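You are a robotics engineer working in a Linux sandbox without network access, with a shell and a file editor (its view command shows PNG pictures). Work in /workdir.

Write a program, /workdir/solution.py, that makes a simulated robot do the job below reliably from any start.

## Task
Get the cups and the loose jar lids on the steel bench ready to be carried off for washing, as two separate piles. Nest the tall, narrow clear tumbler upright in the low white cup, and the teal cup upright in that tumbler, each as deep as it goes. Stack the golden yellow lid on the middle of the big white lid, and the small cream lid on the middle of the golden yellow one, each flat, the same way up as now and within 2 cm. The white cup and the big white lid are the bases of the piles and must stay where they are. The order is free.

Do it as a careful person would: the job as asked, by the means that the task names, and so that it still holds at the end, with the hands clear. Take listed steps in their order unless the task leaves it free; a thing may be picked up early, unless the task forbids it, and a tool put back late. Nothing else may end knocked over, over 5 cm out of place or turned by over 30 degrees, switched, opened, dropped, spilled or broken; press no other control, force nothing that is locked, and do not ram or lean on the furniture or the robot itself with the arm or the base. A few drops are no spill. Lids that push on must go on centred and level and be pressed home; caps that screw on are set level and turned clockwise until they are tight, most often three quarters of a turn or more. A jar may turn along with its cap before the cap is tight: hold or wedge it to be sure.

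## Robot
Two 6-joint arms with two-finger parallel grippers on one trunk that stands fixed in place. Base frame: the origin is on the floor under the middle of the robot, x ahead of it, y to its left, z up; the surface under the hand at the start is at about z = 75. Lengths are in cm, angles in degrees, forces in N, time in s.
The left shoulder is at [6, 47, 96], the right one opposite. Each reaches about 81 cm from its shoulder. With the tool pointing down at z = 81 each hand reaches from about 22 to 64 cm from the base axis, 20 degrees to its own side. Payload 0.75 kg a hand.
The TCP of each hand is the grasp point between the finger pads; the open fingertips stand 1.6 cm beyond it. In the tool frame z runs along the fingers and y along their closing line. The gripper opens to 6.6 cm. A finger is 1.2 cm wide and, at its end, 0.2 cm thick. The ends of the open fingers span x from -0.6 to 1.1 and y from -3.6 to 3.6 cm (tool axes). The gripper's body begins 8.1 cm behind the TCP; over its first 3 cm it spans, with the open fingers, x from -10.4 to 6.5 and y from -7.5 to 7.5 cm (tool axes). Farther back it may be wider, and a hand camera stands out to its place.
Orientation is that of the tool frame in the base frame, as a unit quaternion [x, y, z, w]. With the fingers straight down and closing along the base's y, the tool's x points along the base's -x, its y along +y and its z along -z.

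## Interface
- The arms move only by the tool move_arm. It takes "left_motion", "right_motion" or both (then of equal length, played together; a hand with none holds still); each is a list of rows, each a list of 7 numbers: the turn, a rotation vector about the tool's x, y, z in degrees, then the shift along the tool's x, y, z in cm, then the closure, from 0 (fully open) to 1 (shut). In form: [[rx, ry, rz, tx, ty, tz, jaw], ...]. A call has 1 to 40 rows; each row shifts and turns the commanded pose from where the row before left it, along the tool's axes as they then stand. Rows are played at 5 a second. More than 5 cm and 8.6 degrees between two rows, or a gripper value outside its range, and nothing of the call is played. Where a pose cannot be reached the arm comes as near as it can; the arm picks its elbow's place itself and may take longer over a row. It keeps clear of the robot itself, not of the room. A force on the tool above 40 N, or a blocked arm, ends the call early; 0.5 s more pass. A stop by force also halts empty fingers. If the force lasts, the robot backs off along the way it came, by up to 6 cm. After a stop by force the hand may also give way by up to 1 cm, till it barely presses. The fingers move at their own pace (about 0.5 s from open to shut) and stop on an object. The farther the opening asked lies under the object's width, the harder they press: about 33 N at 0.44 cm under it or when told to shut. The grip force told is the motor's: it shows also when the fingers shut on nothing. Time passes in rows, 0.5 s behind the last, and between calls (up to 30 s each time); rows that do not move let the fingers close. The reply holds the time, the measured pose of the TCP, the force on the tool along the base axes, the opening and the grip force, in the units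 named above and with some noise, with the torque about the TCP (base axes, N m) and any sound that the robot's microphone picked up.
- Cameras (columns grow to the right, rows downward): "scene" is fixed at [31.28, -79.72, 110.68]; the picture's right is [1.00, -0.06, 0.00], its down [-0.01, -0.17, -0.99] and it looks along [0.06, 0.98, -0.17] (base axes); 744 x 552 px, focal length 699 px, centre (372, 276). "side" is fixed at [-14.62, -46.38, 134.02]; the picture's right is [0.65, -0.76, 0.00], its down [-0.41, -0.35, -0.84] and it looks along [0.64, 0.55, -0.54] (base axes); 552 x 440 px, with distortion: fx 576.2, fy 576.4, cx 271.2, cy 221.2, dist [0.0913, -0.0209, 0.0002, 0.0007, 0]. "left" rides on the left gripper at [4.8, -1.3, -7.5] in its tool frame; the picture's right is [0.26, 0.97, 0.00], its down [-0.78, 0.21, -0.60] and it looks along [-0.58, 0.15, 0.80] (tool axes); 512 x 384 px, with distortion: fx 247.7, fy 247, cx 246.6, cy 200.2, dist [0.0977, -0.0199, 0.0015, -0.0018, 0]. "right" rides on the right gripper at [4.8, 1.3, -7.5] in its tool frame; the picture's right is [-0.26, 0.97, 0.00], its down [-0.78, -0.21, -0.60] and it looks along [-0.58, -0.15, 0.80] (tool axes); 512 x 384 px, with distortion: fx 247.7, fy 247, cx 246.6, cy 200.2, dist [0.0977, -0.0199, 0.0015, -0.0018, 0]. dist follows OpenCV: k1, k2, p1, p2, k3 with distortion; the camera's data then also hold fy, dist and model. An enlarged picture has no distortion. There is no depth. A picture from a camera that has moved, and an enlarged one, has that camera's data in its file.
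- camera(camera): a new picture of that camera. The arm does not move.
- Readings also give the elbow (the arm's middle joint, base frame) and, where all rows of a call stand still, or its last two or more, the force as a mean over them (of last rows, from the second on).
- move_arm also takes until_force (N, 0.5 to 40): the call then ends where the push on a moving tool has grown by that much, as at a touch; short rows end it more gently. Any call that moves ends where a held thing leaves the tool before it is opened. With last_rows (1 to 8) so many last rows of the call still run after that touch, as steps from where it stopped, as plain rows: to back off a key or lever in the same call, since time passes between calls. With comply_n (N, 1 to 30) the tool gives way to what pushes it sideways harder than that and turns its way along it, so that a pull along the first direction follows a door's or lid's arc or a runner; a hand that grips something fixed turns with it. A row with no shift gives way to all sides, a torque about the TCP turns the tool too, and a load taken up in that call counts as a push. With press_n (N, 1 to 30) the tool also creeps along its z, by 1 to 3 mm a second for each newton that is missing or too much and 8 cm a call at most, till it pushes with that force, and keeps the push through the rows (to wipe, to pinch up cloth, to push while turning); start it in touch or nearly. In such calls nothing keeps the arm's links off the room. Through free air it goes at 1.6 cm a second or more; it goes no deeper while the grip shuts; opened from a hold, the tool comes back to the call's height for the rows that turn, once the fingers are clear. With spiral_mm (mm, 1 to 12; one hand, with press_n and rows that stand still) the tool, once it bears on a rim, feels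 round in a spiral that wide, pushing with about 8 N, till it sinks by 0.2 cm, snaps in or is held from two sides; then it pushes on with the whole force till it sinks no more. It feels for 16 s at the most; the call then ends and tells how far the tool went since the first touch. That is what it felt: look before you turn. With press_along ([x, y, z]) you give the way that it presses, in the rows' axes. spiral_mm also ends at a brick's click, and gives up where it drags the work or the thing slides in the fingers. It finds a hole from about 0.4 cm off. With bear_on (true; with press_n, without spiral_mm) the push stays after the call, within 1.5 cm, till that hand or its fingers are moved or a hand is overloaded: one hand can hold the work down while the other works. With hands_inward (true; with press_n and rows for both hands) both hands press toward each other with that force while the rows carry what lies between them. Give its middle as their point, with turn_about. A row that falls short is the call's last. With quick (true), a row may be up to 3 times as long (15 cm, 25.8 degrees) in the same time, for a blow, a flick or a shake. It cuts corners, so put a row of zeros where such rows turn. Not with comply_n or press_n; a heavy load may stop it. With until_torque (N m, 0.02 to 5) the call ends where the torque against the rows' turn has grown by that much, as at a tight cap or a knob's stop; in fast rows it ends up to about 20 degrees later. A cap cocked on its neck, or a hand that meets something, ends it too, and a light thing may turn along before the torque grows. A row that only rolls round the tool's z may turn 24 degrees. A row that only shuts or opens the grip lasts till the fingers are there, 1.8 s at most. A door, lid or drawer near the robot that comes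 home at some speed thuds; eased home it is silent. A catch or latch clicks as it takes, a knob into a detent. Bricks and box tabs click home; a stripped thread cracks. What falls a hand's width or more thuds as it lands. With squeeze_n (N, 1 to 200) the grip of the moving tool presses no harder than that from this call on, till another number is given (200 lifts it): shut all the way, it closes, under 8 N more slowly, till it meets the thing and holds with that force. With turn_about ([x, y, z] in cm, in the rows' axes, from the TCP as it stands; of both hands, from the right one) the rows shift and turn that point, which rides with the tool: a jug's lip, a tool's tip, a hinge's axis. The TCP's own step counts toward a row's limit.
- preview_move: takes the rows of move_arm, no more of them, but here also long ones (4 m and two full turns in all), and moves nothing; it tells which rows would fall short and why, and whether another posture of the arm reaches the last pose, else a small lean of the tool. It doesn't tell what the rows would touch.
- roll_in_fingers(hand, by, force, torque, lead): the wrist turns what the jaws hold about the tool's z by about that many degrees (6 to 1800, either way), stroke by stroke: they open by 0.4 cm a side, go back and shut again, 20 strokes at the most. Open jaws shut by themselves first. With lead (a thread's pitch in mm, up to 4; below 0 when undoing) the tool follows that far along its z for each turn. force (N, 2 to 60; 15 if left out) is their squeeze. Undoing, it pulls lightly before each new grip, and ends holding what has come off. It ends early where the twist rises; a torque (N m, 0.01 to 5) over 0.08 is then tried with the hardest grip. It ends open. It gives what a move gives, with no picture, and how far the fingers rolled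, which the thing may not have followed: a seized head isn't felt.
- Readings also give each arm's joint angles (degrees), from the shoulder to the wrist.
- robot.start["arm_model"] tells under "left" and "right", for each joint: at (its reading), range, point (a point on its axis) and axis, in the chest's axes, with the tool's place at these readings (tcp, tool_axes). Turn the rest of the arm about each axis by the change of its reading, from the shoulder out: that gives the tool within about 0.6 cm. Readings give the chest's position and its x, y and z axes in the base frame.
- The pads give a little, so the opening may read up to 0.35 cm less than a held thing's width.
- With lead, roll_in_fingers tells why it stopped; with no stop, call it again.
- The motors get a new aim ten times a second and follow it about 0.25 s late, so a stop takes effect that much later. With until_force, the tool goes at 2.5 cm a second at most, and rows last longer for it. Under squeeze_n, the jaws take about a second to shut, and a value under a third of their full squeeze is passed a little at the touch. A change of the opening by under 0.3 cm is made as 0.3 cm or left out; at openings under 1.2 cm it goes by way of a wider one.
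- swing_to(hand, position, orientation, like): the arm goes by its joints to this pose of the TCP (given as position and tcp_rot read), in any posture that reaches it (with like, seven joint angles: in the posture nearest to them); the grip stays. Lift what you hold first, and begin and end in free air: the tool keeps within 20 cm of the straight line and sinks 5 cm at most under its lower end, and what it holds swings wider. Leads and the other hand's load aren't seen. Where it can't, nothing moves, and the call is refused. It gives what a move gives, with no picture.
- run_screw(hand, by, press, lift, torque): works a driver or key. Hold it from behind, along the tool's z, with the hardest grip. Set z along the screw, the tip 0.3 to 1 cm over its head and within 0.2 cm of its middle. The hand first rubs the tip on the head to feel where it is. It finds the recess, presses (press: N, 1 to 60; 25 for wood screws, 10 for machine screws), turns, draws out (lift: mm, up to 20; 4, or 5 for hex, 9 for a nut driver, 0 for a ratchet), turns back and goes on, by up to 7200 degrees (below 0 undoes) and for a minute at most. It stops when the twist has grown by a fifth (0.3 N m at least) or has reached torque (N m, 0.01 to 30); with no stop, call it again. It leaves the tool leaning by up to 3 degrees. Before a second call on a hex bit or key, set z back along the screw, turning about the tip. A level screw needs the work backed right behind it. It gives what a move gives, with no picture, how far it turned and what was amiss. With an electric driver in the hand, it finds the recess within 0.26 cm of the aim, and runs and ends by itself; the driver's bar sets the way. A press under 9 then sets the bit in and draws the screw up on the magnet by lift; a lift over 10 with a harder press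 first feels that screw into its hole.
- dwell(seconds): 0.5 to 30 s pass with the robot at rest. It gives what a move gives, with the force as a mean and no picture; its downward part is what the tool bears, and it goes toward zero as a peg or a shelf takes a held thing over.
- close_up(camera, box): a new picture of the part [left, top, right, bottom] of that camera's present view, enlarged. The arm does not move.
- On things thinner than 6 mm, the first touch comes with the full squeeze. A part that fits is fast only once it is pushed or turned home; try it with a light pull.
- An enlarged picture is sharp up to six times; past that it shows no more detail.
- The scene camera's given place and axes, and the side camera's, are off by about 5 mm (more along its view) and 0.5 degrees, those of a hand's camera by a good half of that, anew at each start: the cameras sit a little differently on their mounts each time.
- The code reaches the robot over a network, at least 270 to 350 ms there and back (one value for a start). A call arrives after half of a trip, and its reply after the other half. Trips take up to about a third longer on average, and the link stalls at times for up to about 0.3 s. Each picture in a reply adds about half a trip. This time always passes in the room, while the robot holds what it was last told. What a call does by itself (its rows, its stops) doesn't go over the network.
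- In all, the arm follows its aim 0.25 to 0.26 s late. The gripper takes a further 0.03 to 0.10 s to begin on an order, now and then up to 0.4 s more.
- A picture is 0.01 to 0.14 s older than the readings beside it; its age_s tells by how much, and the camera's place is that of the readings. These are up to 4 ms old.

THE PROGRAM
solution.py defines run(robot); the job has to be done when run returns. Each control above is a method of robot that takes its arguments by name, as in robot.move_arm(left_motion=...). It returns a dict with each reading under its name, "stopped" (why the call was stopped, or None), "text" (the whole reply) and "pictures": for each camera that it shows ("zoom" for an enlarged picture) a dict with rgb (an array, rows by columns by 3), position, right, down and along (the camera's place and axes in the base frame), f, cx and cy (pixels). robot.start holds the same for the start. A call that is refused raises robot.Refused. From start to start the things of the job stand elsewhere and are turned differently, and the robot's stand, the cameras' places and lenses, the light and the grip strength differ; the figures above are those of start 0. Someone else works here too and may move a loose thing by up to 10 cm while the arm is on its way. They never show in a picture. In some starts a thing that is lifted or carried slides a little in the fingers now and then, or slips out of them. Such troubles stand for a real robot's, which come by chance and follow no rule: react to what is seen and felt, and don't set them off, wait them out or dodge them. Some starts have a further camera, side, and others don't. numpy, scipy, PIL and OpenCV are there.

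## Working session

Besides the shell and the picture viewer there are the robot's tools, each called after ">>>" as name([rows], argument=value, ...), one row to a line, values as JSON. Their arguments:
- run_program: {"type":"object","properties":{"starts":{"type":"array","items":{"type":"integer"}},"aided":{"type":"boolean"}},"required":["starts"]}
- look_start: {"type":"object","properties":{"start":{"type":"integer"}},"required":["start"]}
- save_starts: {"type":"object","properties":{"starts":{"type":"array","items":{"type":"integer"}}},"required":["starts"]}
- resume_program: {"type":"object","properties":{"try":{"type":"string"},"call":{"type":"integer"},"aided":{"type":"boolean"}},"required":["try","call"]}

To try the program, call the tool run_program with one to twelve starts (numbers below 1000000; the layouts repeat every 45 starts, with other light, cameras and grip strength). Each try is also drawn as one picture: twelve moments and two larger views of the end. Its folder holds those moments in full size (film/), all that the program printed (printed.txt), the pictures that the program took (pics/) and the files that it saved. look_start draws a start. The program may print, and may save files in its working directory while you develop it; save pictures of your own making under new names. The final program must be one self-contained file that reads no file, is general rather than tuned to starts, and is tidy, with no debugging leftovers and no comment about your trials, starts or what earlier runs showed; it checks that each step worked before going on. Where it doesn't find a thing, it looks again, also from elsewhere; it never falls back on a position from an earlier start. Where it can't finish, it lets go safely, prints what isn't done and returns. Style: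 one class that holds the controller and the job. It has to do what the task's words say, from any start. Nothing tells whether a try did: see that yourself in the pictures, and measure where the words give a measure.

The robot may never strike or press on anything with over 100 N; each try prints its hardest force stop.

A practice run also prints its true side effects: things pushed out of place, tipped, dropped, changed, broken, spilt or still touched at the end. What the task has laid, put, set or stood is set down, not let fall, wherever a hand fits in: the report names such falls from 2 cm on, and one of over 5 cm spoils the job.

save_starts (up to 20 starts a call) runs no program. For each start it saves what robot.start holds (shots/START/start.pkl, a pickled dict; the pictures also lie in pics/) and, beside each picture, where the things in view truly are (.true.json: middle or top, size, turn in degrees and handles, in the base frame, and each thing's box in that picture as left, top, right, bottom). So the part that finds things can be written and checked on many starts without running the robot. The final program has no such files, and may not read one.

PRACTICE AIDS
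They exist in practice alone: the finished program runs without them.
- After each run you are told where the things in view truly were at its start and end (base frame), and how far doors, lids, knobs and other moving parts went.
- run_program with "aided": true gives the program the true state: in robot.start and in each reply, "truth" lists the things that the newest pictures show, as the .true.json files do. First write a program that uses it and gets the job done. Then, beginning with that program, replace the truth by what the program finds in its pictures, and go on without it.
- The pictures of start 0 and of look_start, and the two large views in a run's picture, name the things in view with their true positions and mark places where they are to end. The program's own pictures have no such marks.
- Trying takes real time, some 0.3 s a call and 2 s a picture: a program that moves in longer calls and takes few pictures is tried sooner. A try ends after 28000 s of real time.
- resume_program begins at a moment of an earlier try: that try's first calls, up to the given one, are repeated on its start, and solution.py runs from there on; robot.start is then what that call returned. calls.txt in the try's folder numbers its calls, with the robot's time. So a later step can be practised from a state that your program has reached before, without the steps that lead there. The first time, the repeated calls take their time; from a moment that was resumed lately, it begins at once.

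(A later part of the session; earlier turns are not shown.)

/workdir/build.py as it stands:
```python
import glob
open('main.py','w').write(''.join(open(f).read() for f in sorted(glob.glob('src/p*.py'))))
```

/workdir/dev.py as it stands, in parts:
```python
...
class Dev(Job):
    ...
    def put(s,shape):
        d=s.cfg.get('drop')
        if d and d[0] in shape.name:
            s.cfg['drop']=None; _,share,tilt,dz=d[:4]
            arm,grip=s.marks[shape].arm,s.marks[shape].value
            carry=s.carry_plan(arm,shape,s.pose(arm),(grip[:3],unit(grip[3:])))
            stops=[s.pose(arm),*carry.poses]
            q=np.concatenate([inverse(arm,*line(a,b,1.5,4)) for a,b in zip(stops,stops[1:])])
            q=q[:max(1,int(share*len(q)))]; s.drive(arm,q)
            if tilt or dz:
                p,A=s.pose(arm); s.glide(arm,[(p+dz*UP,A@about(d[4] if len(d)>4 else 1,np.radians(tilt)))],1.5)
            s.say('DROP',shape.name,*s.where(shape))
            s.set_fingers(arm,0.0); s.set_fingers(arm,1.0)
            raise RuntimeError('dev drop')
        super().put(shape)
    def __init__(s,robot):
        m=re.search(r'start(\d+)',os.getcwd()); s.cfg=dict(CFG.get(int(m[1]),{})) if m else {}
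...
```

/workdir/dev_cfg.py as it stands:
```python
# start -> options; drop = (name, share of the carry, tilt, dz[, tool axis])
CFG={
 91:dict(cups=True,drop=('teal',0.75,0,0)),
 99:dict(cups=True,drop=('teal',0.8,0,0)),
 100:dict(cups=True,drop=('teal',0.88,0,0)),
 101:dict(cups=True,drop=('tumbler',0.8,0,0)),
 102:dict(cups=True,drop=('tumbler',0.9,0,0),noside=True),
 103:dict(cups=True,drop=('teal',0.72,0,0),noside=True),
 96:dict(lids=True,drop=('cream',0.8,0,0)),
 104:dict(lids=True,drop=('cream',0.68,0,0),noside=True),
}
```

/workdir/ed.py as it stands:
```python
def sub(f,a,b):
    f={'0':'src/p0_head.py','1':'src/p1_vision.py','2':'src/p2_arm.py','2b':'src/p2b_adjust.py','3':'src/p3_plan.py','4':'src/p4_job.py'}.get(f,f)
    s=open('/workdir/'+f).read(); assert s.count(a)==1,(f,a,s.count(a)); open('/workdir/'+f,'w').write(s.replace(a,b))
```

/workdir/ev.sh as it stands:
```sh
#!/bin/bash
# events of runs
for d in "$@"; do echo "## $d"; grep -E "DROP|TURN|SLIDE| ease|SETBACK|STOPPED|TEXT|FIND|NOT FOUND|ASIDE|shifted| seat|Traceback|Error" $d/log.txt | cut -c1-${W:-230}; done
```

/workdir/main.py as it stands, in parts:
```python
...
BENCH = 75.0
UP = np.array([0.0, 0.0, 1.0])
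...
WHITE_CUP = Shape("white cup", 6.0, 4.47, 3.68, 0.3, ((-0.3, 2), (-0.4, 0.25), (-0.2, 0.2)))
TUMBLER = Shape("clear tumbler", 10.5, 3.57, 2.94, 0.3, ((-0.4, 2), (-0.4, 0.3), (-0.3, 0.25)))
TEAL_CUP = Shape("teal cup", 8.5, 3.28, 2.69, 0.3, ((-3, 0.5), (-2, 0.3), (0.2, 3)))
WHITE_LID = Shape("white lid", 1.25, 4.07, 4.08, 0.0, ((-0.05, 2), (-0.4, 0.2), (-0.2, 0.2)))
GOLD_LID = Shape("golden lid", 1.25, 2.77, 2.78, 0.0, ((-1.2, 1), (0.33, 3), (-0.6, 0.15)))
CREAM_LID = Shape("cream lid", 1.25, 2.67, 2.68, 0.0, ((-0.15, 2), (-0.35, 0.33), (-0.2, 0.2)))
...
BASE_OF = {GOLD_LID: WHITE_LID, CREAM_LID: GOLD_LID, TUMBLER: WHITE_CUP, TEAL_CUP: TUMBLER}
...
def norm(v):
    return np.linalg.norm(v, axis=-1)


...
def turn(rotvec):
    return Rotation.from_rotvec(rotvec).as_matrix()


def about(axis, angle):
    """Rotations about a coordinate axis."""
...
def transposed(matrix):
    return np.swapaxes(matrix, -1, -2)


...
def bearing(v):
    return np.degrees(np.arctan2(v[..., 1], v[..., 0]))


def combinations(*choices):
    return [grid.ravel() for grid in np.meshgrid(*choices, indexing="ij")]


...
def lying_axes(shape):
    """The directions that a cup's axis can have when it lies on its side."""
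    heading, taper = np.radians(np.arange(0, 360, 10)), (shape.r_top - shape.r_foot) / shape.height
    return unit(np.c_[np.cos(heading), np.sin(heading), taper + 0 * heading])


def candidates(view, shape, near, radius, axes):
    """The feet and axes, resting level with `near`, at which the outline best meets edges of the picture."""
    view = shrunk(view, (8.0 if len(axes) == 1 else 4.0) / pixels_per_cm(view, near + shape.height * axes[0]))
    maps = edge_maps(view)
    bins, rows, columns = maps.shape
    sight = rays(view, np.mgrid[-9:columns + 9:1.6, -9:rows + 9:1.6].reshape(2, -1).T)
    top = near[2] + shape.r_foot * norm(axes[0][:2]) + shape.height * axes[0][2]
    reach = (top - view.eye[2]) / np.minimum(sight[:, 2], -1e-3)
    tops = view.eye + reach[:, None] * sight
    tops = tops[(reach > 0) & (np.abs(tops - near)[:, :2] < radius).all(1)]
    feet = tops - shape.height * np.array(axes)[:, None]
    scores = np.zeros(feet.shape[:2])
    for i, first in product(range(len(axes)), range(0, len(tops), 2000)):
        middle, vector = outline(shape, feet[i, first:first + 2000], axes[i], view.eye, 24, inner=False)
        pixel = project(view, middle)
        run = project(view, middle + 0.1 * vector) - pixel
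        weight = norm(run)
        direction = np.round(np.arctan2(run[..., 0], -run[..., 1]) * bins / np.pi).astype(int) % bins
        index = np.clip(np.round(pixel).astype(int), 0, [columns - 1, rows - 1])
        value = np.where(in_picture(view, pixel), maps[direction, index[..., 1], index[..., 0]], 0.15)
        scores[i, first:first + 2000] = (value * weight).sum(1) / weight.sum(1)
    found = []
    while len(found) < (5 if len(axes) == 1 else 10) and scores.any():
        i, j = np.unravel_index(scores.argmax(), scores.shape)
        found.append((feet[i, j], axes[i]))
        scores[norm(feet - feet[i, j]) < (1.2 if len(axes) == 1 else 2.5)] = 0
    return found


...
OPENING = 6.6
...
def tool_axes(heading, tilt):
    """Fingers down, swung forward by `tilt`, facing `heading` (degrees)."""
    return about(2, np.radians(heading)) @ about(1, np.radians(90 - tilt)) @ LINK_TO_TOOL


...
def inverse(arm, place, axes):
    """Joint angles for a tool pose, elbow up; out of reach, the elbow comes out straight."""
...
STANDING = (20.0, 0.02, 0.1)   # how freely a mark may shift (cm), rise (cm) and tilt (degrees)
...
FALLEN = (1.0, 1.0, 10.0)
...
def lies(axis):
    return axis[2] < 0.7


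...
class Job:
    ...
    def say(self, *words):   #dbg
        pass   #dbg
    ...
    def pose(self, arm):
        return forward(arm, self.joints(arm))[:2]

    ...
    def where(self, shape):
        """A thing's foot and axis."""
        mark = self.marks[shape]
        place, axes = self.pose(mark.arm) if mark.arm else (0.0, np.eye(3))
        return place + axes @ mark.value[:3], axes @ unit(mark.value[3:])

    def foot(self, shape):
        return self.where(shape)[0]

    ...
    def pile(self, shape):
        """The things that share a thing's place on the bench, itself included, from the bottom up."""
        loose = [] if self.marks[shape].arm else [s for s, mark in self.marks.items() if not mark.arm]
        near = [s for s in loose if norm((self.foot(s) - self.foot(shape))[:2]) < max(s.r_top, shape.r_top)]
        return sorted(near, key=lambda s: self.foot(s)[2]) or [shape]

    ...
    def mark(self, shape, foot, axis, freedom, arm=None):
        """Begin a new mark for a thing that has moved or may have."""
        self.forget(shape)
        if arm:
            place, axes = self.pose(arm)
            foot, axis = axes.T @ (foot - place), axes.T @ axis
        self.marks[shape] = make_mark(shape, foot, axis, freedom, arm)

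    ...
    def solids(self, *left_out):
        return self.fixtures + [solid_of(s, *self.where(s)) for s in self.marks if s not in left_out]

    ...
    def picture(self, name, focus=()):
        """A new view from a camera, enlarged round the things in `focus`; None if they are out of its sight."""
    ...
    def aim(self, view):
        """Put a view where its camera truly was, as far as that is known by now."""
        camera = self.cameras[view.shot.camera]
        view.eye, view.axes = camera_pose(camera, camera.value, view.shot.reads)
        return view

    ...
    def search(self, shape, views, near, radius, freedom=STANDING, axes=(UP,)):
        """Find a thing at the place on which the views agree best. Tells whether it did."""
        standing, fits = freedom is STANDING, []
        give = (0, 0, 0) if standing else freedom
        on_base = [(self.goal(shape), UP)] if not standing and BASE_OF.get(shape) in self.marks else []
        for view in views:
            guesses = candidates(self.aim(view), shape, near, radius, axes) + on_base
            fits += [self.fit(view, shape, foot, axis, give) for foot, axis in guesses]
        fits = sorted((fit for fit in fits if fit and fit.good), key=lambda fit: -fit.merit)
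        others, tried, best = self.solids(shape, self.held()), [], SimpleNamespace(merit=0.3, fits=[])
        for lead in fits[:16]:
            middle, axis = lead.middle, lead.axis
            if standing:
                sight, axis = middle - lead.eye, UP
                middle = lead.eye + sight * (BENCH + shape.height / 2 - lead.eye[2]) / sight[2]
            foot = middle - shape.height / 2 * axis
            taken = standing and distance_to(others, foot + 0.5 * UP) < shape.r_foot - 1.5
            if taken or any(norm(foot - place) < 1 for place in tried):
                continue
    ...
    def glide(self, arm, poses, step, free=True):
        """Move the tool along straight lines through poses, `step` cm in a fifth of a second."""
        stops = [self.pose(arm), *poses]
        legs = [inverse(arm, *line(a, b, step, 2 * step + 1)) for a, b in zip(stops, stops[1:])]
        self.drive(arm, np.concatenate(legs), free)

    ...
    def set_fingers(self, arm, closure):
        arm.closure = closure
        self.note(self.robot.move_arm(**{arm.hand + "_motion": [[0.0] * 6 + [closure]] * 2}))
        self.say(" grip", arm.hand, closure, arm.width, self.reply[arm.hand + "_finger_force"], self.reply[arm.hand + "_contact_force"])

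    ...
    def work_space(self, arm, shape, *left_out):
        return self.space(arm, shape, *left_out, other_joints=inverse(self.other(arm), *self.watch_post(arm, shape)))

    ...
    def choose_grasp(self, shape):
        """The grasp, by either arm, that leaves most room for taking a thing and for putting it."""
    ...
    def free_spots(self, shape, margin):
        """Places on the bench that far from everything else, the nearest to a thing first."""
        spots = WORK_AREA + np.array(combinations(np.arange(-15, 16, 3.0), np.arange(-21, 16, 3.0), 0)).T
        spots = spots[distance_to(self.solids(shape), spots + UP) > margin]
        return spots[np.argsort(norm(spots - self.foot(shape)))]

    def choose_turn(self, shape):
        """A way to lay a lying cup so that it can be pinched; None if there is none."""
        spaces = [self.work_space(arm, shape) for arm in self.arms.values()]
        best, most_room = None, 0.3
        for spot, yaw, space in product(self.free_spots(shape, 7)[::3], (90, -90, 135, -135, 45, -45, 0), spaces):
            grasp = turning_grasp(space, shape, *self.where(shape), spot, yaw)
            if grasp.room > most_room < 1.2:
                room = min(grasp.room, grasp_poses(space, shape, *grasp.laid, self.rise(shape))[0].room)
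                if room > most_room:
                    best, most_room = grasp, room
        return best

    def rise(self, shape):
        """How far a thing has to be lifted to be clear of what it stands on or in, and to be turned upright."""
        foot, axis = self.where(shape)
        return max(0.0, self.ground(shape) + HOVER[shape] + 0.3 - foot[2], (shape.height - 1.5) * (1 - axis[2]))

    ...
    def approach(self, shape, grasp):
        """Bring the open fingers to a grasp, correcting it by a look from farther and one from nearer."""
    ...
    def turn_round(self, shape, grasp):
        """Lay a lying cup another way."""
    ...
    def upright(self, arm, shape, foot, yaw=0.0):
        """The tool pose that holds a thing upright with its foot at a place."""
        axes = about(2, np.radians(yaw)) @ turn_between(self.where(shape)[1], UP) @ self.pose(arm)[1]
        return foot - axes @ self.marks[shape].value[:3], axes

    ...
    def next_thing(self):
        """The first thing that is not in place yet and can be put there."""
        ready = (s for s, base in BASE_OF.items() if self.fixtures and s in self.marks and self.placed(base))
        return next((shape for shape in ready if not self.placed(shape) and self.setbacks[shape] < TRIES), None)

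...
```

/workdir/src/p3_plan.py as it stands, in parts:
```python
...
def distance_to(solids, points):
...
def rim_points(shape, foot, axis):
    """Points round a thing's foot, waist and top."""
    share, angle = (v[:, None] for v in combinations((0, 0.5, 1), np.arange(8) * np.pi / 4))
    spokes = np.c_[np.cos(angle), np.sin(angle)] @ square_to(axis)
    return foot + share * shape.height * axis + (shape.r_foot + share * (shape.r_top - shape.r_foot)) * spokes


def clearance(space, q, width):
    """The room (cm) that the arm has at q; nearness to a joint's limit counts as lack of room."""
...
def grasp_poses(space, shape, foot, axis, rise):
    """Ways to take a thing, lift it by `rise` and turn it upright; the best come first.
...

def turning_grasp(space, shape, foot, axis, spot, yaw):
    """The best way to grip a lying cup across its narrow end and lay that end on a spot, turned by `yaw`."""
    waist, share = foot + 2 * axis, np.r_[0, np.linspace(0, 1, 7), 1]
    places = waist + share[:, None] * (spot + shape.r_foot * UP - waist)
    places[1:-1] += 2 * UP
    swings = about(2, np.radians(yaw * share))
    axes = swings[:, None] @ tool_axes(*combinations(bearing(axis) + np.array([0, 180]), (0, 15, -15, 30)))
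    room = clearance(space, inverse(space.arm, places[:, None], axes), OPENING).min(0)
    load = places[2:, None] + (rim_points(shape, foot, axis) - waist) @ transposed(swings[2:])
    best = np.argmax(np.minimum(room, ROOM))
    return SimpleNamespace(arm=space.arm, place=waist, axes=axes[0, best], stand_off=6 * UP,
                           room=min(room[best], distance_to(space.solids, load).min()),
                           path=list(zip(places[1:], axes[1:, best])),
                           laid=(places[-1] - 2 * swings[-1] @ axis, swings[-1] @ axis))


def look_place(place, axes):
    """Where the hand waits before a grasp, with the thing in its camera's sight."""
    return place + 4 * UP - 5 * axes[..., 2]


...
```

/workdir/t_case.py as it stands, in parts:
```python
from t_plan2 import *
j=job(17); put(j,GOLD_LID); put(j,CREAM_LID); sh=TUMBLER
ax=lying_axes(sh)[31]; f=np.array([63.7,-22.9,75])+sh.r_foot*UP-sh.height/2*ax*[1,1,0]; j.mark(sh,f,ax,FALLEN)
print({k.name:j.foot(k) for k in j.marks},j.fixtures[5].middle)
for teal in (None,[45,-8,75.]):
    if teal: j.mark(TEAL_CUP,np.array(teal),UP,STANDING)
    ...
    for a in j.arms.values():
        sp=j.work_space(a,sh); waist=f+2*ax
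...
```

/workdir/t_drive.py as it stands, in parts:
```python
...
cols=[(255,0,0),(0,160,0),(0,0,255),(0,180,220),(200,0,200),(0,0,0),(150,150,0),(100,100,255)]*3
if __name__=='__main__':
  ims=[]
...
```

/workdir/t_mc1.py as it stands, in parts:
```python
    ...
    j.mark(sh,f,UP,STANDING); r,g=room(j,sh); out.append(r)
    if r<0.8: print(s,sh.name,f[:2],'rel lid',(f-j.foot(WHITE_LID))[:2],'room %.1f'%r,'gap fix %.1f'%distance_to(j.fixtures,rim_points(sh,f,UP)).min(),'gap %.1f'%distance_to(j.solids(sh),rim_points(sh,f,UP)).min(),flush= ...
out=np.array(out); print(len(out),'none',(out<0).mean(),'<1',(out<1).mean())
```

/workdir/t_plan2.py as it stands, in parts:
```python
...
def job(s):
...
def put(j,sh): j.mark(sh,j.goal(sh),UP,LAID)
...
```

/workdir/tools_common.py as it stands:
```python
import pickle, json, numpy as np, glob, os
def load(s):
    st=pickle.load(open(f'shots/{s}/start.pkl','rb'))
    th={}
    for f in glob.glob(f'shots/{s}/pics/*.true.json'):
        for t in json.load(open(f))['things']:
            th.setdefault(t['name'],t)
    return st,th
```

```bash
cd /workdir && python3 - <<'E'
from ed import sub
sub('1','''def candidates(view, shape, near, radius, axes):
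    """The feet and axes, resting level with `near`, at which the outline best meets edges of the picture."""
''','''def candidates(view, shape, near, radius, axes, fixtures):
    """The feet and axes on the free bench round `near` at which the outline best meets edges of the picture."""
''')
sub('1','''    found = []
    while len(found)''','''    scores[distance_to(fixtures, (feet + tops) / 2 * [1, 1, 0] + (BENCH + 0.5) * UP) < 0] = 0
    found = []
    while len(found)''')
sub('4','candidates(self.aim(view), shape, near, radius, axes) + on_base','candidates(self.aim(view), shape, near, radius, axes, self.fixtures) + on_base')
sub('4','for lead in fits[:16]:','for lead in fits[:16 if standing else 40]:')
import re
s=open('src/p3_plan.py').read()
a=s.index('def turning_grasp('); b=s.index('def look_place')
s=s[:a]+'''def waist_grasps(space, foot, axis):
    """The tool poses with room that grip a lying cup across its narrow end, the steepest first."""
    heading, tilt, roll = combinations(bearing(axis) + np.array([0, 180]), np.arange(-45, 46, 15), range(-24, 25, 12))
    axes = turn(np.radians(roll)[:, None] * axis) @ tool_axes(heading, tilt)
    places = foot + 2 * axis - 0.7 * axes[..., 2]
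    stops = np.array([places, places + 4 * UP, look_place(places, axes)])
    room = clearance(space, inverse(space.arm, stops, axes), OPENING).min(0)
    order = np.argsort(axes[:, 2, 2] - 0.2 * np.minimum(room, 2))
    order = order[room[order] > 0.3][:8]
    return places[order], axes[order]


def turning_grasp(space, shape, foot, axis, grasps, spot, yaw):
    """Of the grasps across a lying cup, the best for laying its foot on a spot, turned by `yaw`."""
    share = np.r_[0, np.linspace(0, 1, 7), 1]
    feet = foot + share[:, None] * (spot + shape.r_foot * UP - foot)
    feet[1:-1] += 2 * UP
    swings = about(2, np.radians(yaw * share))
    places, axes = feet[:, None] + (grasps[0] - foot) @ transposed(swings), swings[:, None] @ grasps[1]
    room = clearance(space, inverse(space.arm, places, axes), OPENING).min(0)
    load = feet[2:, None] + (rim_points(shape, foot, axis) - foot) @ transposed(swings[2:])
    best = np.argmax(np.minimum(room, 2))
    return SimpleNamespace(arm=space.arm, place=places[0, best], axes=axes[0, best], stand_off=4 * UP,
                           room=min(room[best], distance_to(space.solids, load).min()),
                           path=list(zip(places[1:, best], axes[1:, best])), laid=(feet[-1], swings[-1] @ axis))


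'''+s[b:]
open('src/p3_plan.py','w').write(s)
sub('4','''        spaces = [self.work_space(arm, shape) for arm in self.arms.values()]
        best, most_room = None, 0.3
        for spot, yaw, space in product(self.free_spots(shape, 7)[::3], (90, -90, 135, -135, 45, -45, 0), spaces):
            grasp = turning_grasp(space, shape, *self.where(shape), spot, yaw)
            if grasp.room > most_room < 1.2:
                room = min(grasp.room, grasp_poses(space, shape, *grasp.laid, self.rise(shape))[0].room)
                if room > most_room:
                    best, most_room = grasp, room
        return best
''','''        lying, spots, best, most_room = self.where(shape), self.free_spots(shape, 6)[::2], None, 0.3
        spaces = [self.work_space(arm, shape, *left_out) for arm in self.arms.values()]
        ways = [(space, grasps) for space in spaces if len((grasps := waist_grasps(space, *lying))[0])]
        for spot, yaw, (space, grasps) in product(spots, (90, -90, 135, -135, 45, -45, 0), ways):
            grasp = turning_grasp(space, shape, *lying, grasps, spot, yaw)
            if grasp.room > most_room:
                pinches = [grasp_poses(space, shape, *grasp.laid, self.rise(shape))[0] for space in spaces]
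                room = min(grasp.room, max(pinch.room for pinch in pinches))
                if room > most_room:
                    best, most_room = grasp, room
            if most_room > 1.2:
                break
        return best
''')
sub('4','def choose_turn(self, shape):','def choose_turn(self, shape, *left_out):')
E
python3 build.py; python3 t_case.py | grep -v "^right\|^left"; python3 t_find.py
```

```text
{'white cup': array([ 33.4, -24. ,  75. ]), 'teal cup': array([ 64.2, -14.4,  75. ]), 'white lid': array([37., -3., 75.]), 'golden lid': array([37. , -3. , 76.3]), 'cream lid': array([37. , -3. , 77.5]), 'clear tumbler': array([ 60.3, -18.9,  77.9])} [ 62.  -47.5  94.5]
pinch -5.467046175323904
None 0.420818606
pinch -5.467046175323904
(np.float64(2.269932749209806), (array([ 55. , -20. ,  77.9]), array([-0.8, -0.6,  0.1])), 'right') 3.450184322
  hypothesis clear tumbler [ 31.9 -15.9  75.6] [-0.  0.  1.] -0.09860510958057847 1
  hypothesis clear tumbler [ 33.8 -24.1  76. ] [ 0.  -0.1  1. ] -0.15190211409826337 1
  hypothesis clear tumbler [ 31.9 -15.9  75.6] [-0.  0.  1.] -0.09860510958057847 1
  hypothesis clear tumbler [ 33.8 -24.1  76. ] [ 0.  -0.1  1. ] -0.15190211409826337 1
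  hypothesis clear tumbler [ 31.2 -33.5  75.9] [-0. -0.  1.] -0.16616342248103613 1
  hypothesis clear tumbler [ 60.5 -19.2  78.1] [ 0.7 -0.7  0. ] 1.027747520489076 4
  hypothesis clear tumbler [ 22.7 -38.9  79.1] [0.1 1.  0. ] 0.10601505369957444 1
  hypothesis clear tumbler [28.4 16.2 77.6] [-1.  -0.   0.1] 0.1428979179873813 1
  hypothesis clear tumbler [ 35.3 -28.   78. ] [-1.  0. -0.] 0.0710388208214993 2
  hypothesis clear tumbler [ 33.8 -24.1  76. ] [ 0.  -0.1  1. ] -0.15190211409826337 1
  hypothesis clear tumbler [ 75.1 -12.   77.9] [-0.9  0.5  0.1] -0.1259403236369147 1
  hypothesis clear tumbler [ 62.6 -12.   78.9] [ 0.9 -0.5  0. ] -0.10214016202517263 1
(array([ 60.5, -19.1,  78. ]), array([ 0.6, -0.8,  0. ])) 55.533194614
```

```bash
cd /workdir && python3 - <<'E'
from ed import sub
sub('4','def choose_turn(self, shape, *left_out):','def choose_turn(self, shape):')
sub('4','spaces = [self.work_space(arm, shape, *left_out) for arm in self.arms.values()]','spaces = [self.work_space(arm, shape) for arm in self.arms.values()]')
sub('4','''    def rise(self, shape):''','''    def neighbour(self, shape):
        """The nearest thing that may hinder the hand at another and is free to be set aside, or None."""
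        gaps = {s: norm(self.foot(s) - self.foot(shape)) for s in BASE_OF
                if s in self.marks and s != shape and self.pile(s) == [s]}
        return min((s for s in gaps if gaps[s] < ELBOW_ROOM), key=gaps.get, default=None)

    def rise(self, shape):''')
sub('4','''        """Grip a thing, lift it clear and turn it upright."""
        axis, grasp = self.where(shape)[1], self.choose_grasp(shape)
        if grasp.room < 0.7 and lies(axis) and (turning := self.choose_turn(shape)):
            self.setbacks[shape] += 1
            self.say("TURN", turning.laid)
            self.turn_round(shape, turning)
            return
        if grasp.room < 0:
            raise RuntimeError(f"there is no room to take the {shape.name}")
        arm = grasp.arm
        self.approach(shape, grasp)
''','''        """Take a thing; where there is no room for that, turn it round or take up a neighbour first."""
        grasp = self.choose_grasp(shape)
        if grasp.room < 0.7 and lies(self.where(shape)[1]) and (turning := self.choose_turn(shape)):
            self.setbacks[shape] += 1
            self.say("TURN", turning.laid)
            self.turn_round(shape, turning)
        elif grasp.room >= 0:
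            self.pick_up(shape, grasp)
        elif (neighbour := self.neighbour(shape)) and (grasp := self.choose_grasp(neighbour)).room >= 0:
            self.setbacks[shape] += 1
            self.say("NEIGHBOUR", neighbour.name)
            self.pick_up(neighbour, grasp)
        else:
            raise RuntimeError(f"there is no room to take the {shape.name}")

    def pick_up(self, shape, grasp):
        """Grip a thing, lift it clear and turn it upright."""
        arm, axis = grasp.arm, self.where(shape)[1]
        self.approach(shape, grasp)
''')
sub('4','''        """Stand a held thing on the nearest free spot of the bench."""
        arm, grip, space = self.marks[shape].arm, self.marks[shape].value, self.space(self.marks[shape].arm, shape)
        spots = self.free_spots(shape, shape.r_top + 3)[:20]
''','''        """Stand a held thing on the nearest free spot of the bench that is well away from the next thing."""
        arm, grip, space = self.marks[shape].arm, self.marks[shape].value, self.space(self.marks[shape].arm, shape)
        spots, wanted = self.free_spots(shape, shape.r_top + 3), self.next_thing()
        if wanted not in (shape, None):
            spots = spots[np.argsort(norm(spots - self.foot(wanted)) < ELBOW_ROOM, kind="stable")]
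        spots = spots[:20]
''')
sub('4','''TRIES = 6             # setbacks after which a thing is left undone
''','''ELBOW_ROOM = 17       # how near a neighbour may hinder the hand at a thing (cm)
TRIES = 7             # setbacks and detours after which a thing is left undone
''')
E
python3 build.py
cat > t_mc2.py <<'E'
from t_plan2 import *
rng=np.random.default_rng(int(sys.argv[1])); out=[]; t0=time.time()
def lying_case(rng):
  while True:
    s=rng.integers(30); j=job(s); put(j,GOLD_LID); put(j,CREAM_LID)
    sh=(TUMBLER,TEAL_CUP)[rng.integers(2)]
    if sh==TEAL_CUP: put(j,TUMBLER)
    u=rng.uniform(0.1,1.0); m=u*j.foot(sh)+(1-u)*j.foot(WHITE_CUP)+np.r_[rng.normal(0,6,2),0]
    k=rng.integers(36); ax=lying_axes(sh)[k]; f=m+sh.r_foot*UP-sh.height/2*ax*[1,1,0]
    if distance_to(j.solids(sh),rim_points(sh,f,ax)).min()<0.0: continue
    j.mark(sh,f,ax,FALLEN); return s,j,sh,k,m
def solve(j,sh):
    r=room(j,sh)[0]
    if r<0.7 and (t:=j.choose_turn(sh)): j.mark(sh,*t.laid,FALLEN); return r,room(j,sh)[0]
    return r,r
if __name__=='__main__':
  while time.time()-t0<float(sys.argv[2]):
    s,j,sh,k,m=lying_case(rng); t1=time.process_time(); r,r2=solve(j,sh); r3=r2
    if r2<0 and (n:=j.neighbour(sh)) and room(j,n)[0]>=0:
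        sp=j.free_spots(n,n.r_top+3); sp=sp[np.argsort(norm(sp-j.foot(sh))<ELBOW_ROOM,kind='stable')]; j.mark(n,sp[0],UP,STANDING); r3=solve(j,sh)[1]
    print(s,k*10,m[0],m[1],int(sh==TUMBLER),r,r2,r3,time.process_time()-t1,flush=True)
E
cat > t_mc2s.py <<'E'
import numpy as np
np.set_printoptions(precision=1,suppress=True)
D=np.r_[np.loadtxt('/workdir/view/mc1.txt'),np.loadtxt('/workdir/view/mc2.txt')]
print(len(D),(D[:,5:8]>=0).mean(0)*100,np.percentile(D[:,8],[50,90,100])); print(D[D[:,7]<0][:30])
E
(python3 t_mc2.py 1 500 > view/mc1.txt 2>view/e1 & python3 t_mc2.py 2 500 > view/mc2.txt 2>view/e2; wait); cat view/e1 view/e2 | tail; python3 t_mc2s.py
```

```text
427 [37.7 87.8 90.2] [ 1.3  6.  13.9]
[[ 18.  270.   53.7 -13.5   1.   -3.1  -3.1  -3.1   6.9]
 [ 21.  200.   51.8 -10.3   0.   -5.3  -5.3  -5.3   0.3]
 [  8.  320.   43.7  -5.7   0.   -0.1  -0.1  -0.1   0.5]
 [ 19.  340.   51.3  -5.3   0.   -5.3  -5.3  -5.3   0.2]
 [ 18.   10.   34.4 -27.3   1.   -0.1  -0.1  -1.1   5.2]
 [ 28.  150.   52.3   3.5   0.   -5.3  -5.3  -5.3   0.3]
 [  6.  300.   42.7 -16.9   0.   -0.6  -0.6  -0.6   0.3]
 [  3.   80.   44.  -22.6   1.   -0.4  -0.4  -0.4   1.7]
 [ 14.  120.   58.3  -1.4   0.   -5.3  -5.3  -5.3   0.3]
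 [ 23.  250.   51.6   5.3   0.   -5.3  -5.3  -5.3   0.3]
 [ 14.  200.   37.5   1.7   0.   -3.7  -3.7  -3.7   0.3]
 [ 28.  190.   68.2  -4.5   0.   -5.3  -5.3  -5.3   0.3]
 [  7.  190.   56.    2.7   0.   -5.3  -5.3  -5.3   0.3]
 [  0.   50.   29.8 -26.1   1.   -1.6  -1.6  -1.6   1. ]
 [ 22.  280.   47.1   0.9   0.   -5.3  -5.3  -5.3   1.9]
 [  1.  290.   59.6  -2.6   0.   -5.4  -5.4  -5.4   0.3]
 [ 22.  240.   53.3  -6.9   0.   -5.3  -5.3  -5.3   1. ]
 [ 22.   90.   58.2  -6.5   0.   -5.3  -5.3  -5.3   2.5]
 [  9.  350.   22.6 -18.    0.   -3.1  -3.1  -3.1   2.2]
 [ 18.  240.   59.4 -15.7   1.   -5.3  -5.3  -5.3   6.2]
 [ 29.  310.   58.2 -13.7   0.   -5.3  -5.3  -5.3   2.7]
 [ 23.   70.   41.2  -7.7   0.   -5.3  -5.3  -5.3   0.3]
 [ 25.   10.   35.2  -8.2   1.    0.3  -5.3  -5.3   7.7]
 [ 19.  260.   56.   -3.4   0.   -5.3  -5.3  -5.3   0.3]
 [  6.   90.   58.8 -19.4   1.   -5.3  -5.3  -5.3   6. ]
 [ 19.  210.   42.7  -1.9   0.   -1.9  -1.9  -1.9   1.1]
 [ 18.  290.   50.3 -11.8   1.   -2.1  -2.1  -2.1   4.5]
 [  3.   50.   57.8 -21.9   1.   -5.3  -5.3  -5.3   1.4]
 [ 16.  250.   52.5  -7.7   1.   -5.3  -5.3  -5.3   0.4]
 [ 14.  140.   53.6   2.1   0.   -5.4  -5.4  -5.4   0.3]]
```

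```bash
cd /workdir && cat > t_mc4.py <<'E'
from t_plan2 import *
D=np.r_[np.loadtxt('view/mc1.txt'),np.loadtxt('view/mc2.txt')]
for s,k,x,y,tum,*_ in D[D[:,7]<0]:
    j=job(int(s)); put(j,GOLD_LID); put(j,CREAM_LID); sh=TUMBLER if tum else TEAL_CUP
    if not tum: put(j,TUMBLER)
    ax=lying_axes(sh)[int(k/10)]; f=np.r_[x,y,BENCH]+sh.r_foot*UP-sh.height/2*ax*[1,1,0]; j.mark(sh,f,ax,FALLEN)
    sp=[j.work_space(a,sh) for a in j.arms.values()]
    print(int(s),int(k),np.r_[x,y]-j.foot(WHITE_LID)[:2],int(tum),'pinch %.1f'%max(grasp_poses(p,sh,f,ax,j.rise(sh))[0].room for p in sp),'waist',[len(waist_grasps(p,f,ax)[0]) for p in sp],'gap %.1f'%distance_to(j.solids(sh),rim_points(sh,f,ax)).min())
E
python3 t_mc4.py
```

```text
18 270 [ 21.7 -15.5] 1 pinch -3.1 waist [8, 0] gap 4.7
21 200 [19.8 -7.3] 0 pinch -5.3 waist [0, 0] gap 1.4
8 320 [ 6.7 -7.7] 0 pinch -0.1 waist [0, 0] gap 1.0
19 340 [14.3 -7.3] 0 pinch -5.3 waist [0, 0] gap 2.6
18 10 [  2.4 -29.3] 1 pinch -0.1 waist [8, 0] gap 0.1
28 150 [15.3  1.5] 0 pinch -5.3 waist [0, 0] gap 1.7
6 300 [ 10.7 -18.9] 0 pinch -0.6 waist [0, 0] gap 0.4
3 80 [ 12.  -24.6] 1 pinch -0.4 waist [8, 0] gap 0.6
14 120 [21.3 -8.4] 0 pinch -5.3 waist [0, 0] gap 0.7
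23 250 [14.6 -1.7] 0 pinch -5.3 waist [0, 0] gap 3.5
14 200 [ 0.5 -5.3] 0 pinch -1.0 waist [0, 0] gap 0.0
28 190 [31.2 -6.5] 0 pinch -5.3 waist [0, 0] gap 0.9
7 190 [19.  -4.3] 0 pinch -5.3 waist [0, 0] gap 0.1
0 50 [ -2.2 -28.1] 1 pinch -1.6 waist [8, 0] gap 0.9
22 280 [10.1 -1.1] 0 pinch -5.3 waist [1, 7] gap 2.8
1 290 [22.6 -9.6] 0 pinch -5.3 waist [0, 0] gap 1.8
22 240 [16.3 -8.9] 0 pinch -5.3 waist [2, 0] gap 0.7
22 90 [21.2 -8.5] 0 pinch -5.3 waist [8, 0] gap 1.2
9 350 [-14.4 -15. ] 0 pinch -3.1 waist [8, 8] gap 0.2
18 240 [ 27.4 -17.7] 1 pinch -5.3 waist [8, 0] gap 4.3
29 310 [ 21.2 -15.7] 0 pinch -5.3 waist [7, 0] gap 3.4
23 70 [  4.2 -14.7] 0 pinch -5.3 waist [0, 0] gap 0.8
25 10 [  3.2 -10.2] 1 pinch 0.3 waist [8, 8] gap 2.5
19 260 [19.  -5.4] 0 pinch -5.3 waist [0, 0] gap 0.9
6 90 [ 26.8 -21.4] 1 pinch -5.3 waist [6, 0] gap 2.0
19 210 [ 5.7 -3.9] 0 pinch -1.0 waist [0, 3] gap 0.6
18 290 [ 18.3 -13.8] 1 pinch -2.1 waist [8, 0] gap 4.2
3 50 [ 25.8 -23.9] 1 pinch -5.3 waist [3, 0] gap 1.2
16 250 [15.5 -4.7] 1 pinch -5.3 waist [0, 0] gap 2.2
14 140 [16.6 -4.9] 0 pinch -5.3 waist [0, 0] gap 2.8
6 50 [  9.3 -21.6] 0 pinch -1.4 waist [0, 0] gap 1.0
13 80 [  3.8 -10.6] 1 pinch -5.3 waist [0, 0] gap 0.3
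29 300 [ 20.2 -14.2] 0 pinch -2.4 waist [2, 0] gap 2.9
6 40 [ 18.7 -23.5] 1 pinch -5.3 waist [8, 0] gap 1.9
29 140 [ 20.6 -13.9] 0 pinch -4.1 waist [6, 0] gap 2.1
0 40 [30.4 -7. ] 0 pinch -5.4 waist [8, 0] gap 1.1
22 70 [ 23.8 -12. ] 0 pinch -5.3 waist [8, 0] gap 3.8
0 90 [ 31.1 -20.2] 1 pinch -5.3 waist [0, 0] gap 2.1
19 170 [26.7 -9.7] 0 pinch -5.3 waist [3, 0] gap 3.1
29 280 [18.8 -9.6] 0 pinch -5.3 waist [0, 0] gap 2.6
28 220 [28.4 -8.6] 0 pinch -5.3 waist [0, 0] gap 1.7
22 200 [ 16.2 -12.6] 0 pinch -5.3 waist [1, 0] gap 0.2
```

```bash
cd /workdir && python3 - <<'E'
from ed import sub
sub('4','self.free_spots(shape, 6)[::2]','self.free_spots(shape, 5)')
sub('4','''product(spots, (90, -90, 135, -135, 45, -45, 0), ways)''','''product(spots, (90, -90, 120, -120, 60, -60, 150, -150, 30, -30, 0), ways)''')
E
python3 build.py; cat > t_mc5.py <<'E'
from t_mc2 import *
D=np.r_[np.loadtxt('view/mc1.txt'),np.loadtxt('view/mc2.txt')]
o=[]
for s,k,x,y,tum,*_ in D[D[:,7]<0][int(sys.argv[1])::2]:
    j=job(int(s)); put(j,GOLD_LID); put(j,CREAM_LID); sh=TUMBLER if tum else TEAL_CUP
    if not tum: put(j,TUMBLER)
    ax=lying_axes(sh)[int(k/10)]; f=np.r_[x,y,BENCH]+sh.r_foot*UP-sh.height/2*ax*[1,1,0]; j.mark(sh,f,ax,FALLEN)
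    t=time.process_time(); r=solve(j,sh)[1]
    if r<0 and (n:=j.neighbour(sh)) and room(j,n)[0]>=0:
        sp=j.free_spots(n,n.r_top+3); sp=sp[np.argsort(norm(sp-j.foot(sh))<ELBOW_ROOM,kind='stable')]; j.mark(n,sp[0],UP,STANDING); r=solve(j,sh)[1]
    o.append('%d/%d:%.1f(%.0fs)'%(s,k,r,time.process_time()-t))
print(*o)
E
(python3 t_mc5.py 0 & python3 t_mc5.py 1; wait)
```

```text
21/200:-5.3(0s) 19/340:-5.3(0s) 28/150:-5.3(0s) 3/80:1.6(9s) 23/250:-5.3(0s) 28/190:-5.3(0s) 0/50:-1.6(3s) 1/290:-5.4(0s) 22/90:-5.3(13s) 18/240:0.7(22s) 23/70:-5.3(0s) 19/260:-5.3(0s) 19/210:3.0(5s) 3/50:-5.3(8s) 14/140:-5.4(0s) 13/80:-5.3(0s) 6/40:1.1(16s) 0/40:1.1(16s) 0/90:-5.3(0s) 29/280:-5.3(0s) 22/200:-5.3(5s)
18/270:0.7(21s) 8/320:-0.1(0s) 18/10:2.5(3s) 6/300:-0.6(0s) 14/120:-5.3(0s) 14/200:-3.7(0s) 7/190:-5.3(0s) 22/280:-5.3(9s) 22/240:-5.3(4s) 9/350:1.7(18s) 29/310:1.1(15s) 25/10:1.4(11s) 6/90:-5.3(16s) 18/290:-2.1(26s) 16/250:-5.3(0s) 6/50:-1.4(0s) 29/300:1.1(5s) 29/140:0.6(10s) 22/70:1.9(21s) 19/170:1.7(5s) 28/220:-5.3(0s)
```

```bash
cd /workdir && python3 - <<'E'
from ed import sub
sub('dev.py','''        super().put(shape)
''','''        d=s.cfg.get('lay')
        if d and d[0] in shape.name:
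            s.cfg['lay']=None; _,x,y,h=d
            arm,grip=s.marks[shape].arm,s.marks[shape].value
            way=np.array([np.cos(np.radians(h)),np.sin(np.radians(h)),0]); T=turn(np.radians(48)*np.cross(UP,way))
            spots=s.free_spots(shape,5.5); spots=spots[distance_to(s.solids(shape),spots+8*way+UP)>4.5]
            spots=spots[np.argsort(norm(spots-s.foot(WHITE_LID)-[x,y,0]))][:8]; best=None; sp=s.space(arm,shape)
            for i,spot in enumerate(spots):
                for yaw in range(-90,91,15):
                    A=s.upright(arm,shape,spot,yaw)[1]; f=spot+2.6*UP
                    P=[(np.r_[spot[:2],87.5]-A@grip[:3],A),(f+3*UP-A@grip[:3],A),(f-T@A@grip[:3],T@A)]
                    r=min(3,*[clearance(sp,inverse(arm,*p),OPENING) for p in P])-0.15*i-0.003*abs(yaw)
                    if best is None or r>best[0]: best=r,P,spot
            s.say('DROP lay',best[0],best[2],h)
            if best[0]>0:
                s.glide(arm,[s.upright(arm,shape,np.r_[s.foot(shape)[:2],87.5])]+best[1],1.5); s.set_fingers(arm,0.3)
                p,A=s.pose(arm); s.glide(arm,[(p+5*T@UP,A),(p+5*T@UP+7*UP,A)],1.0); s.set_fingers(arm,1.0); s.robot.dwell(seconds=3)
                raise RuntimeError('dev drop')
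        super().put(shape)
''')
open('dev_cfg.py','w').write('''CFG={
 180:dict(lay=('tumbler',14,-20,20)),
 183:dict(lay=('teal',14,-20,30)),
 186:dict(lay=('tumbler',12,-14,-30)),
 189:dict(lay=('teal',14,-18,80)),
 192:dict(lay=('tumbler',14,-18,-60),noside=True),
 195:dict(lay=('teal',12,-18,-20),noside=True),
 198:dict(lay=('tumbler',16,-22,70)),
 201:dict(lay=('teal',18,-14,-60)),
}
''')
E
sed -i 's/DROP|TURN|/DROP|TURN|NEIGHBOUR|rides|/' ev.sh; python3 -c "import dev"
```

```text
(no output)
```

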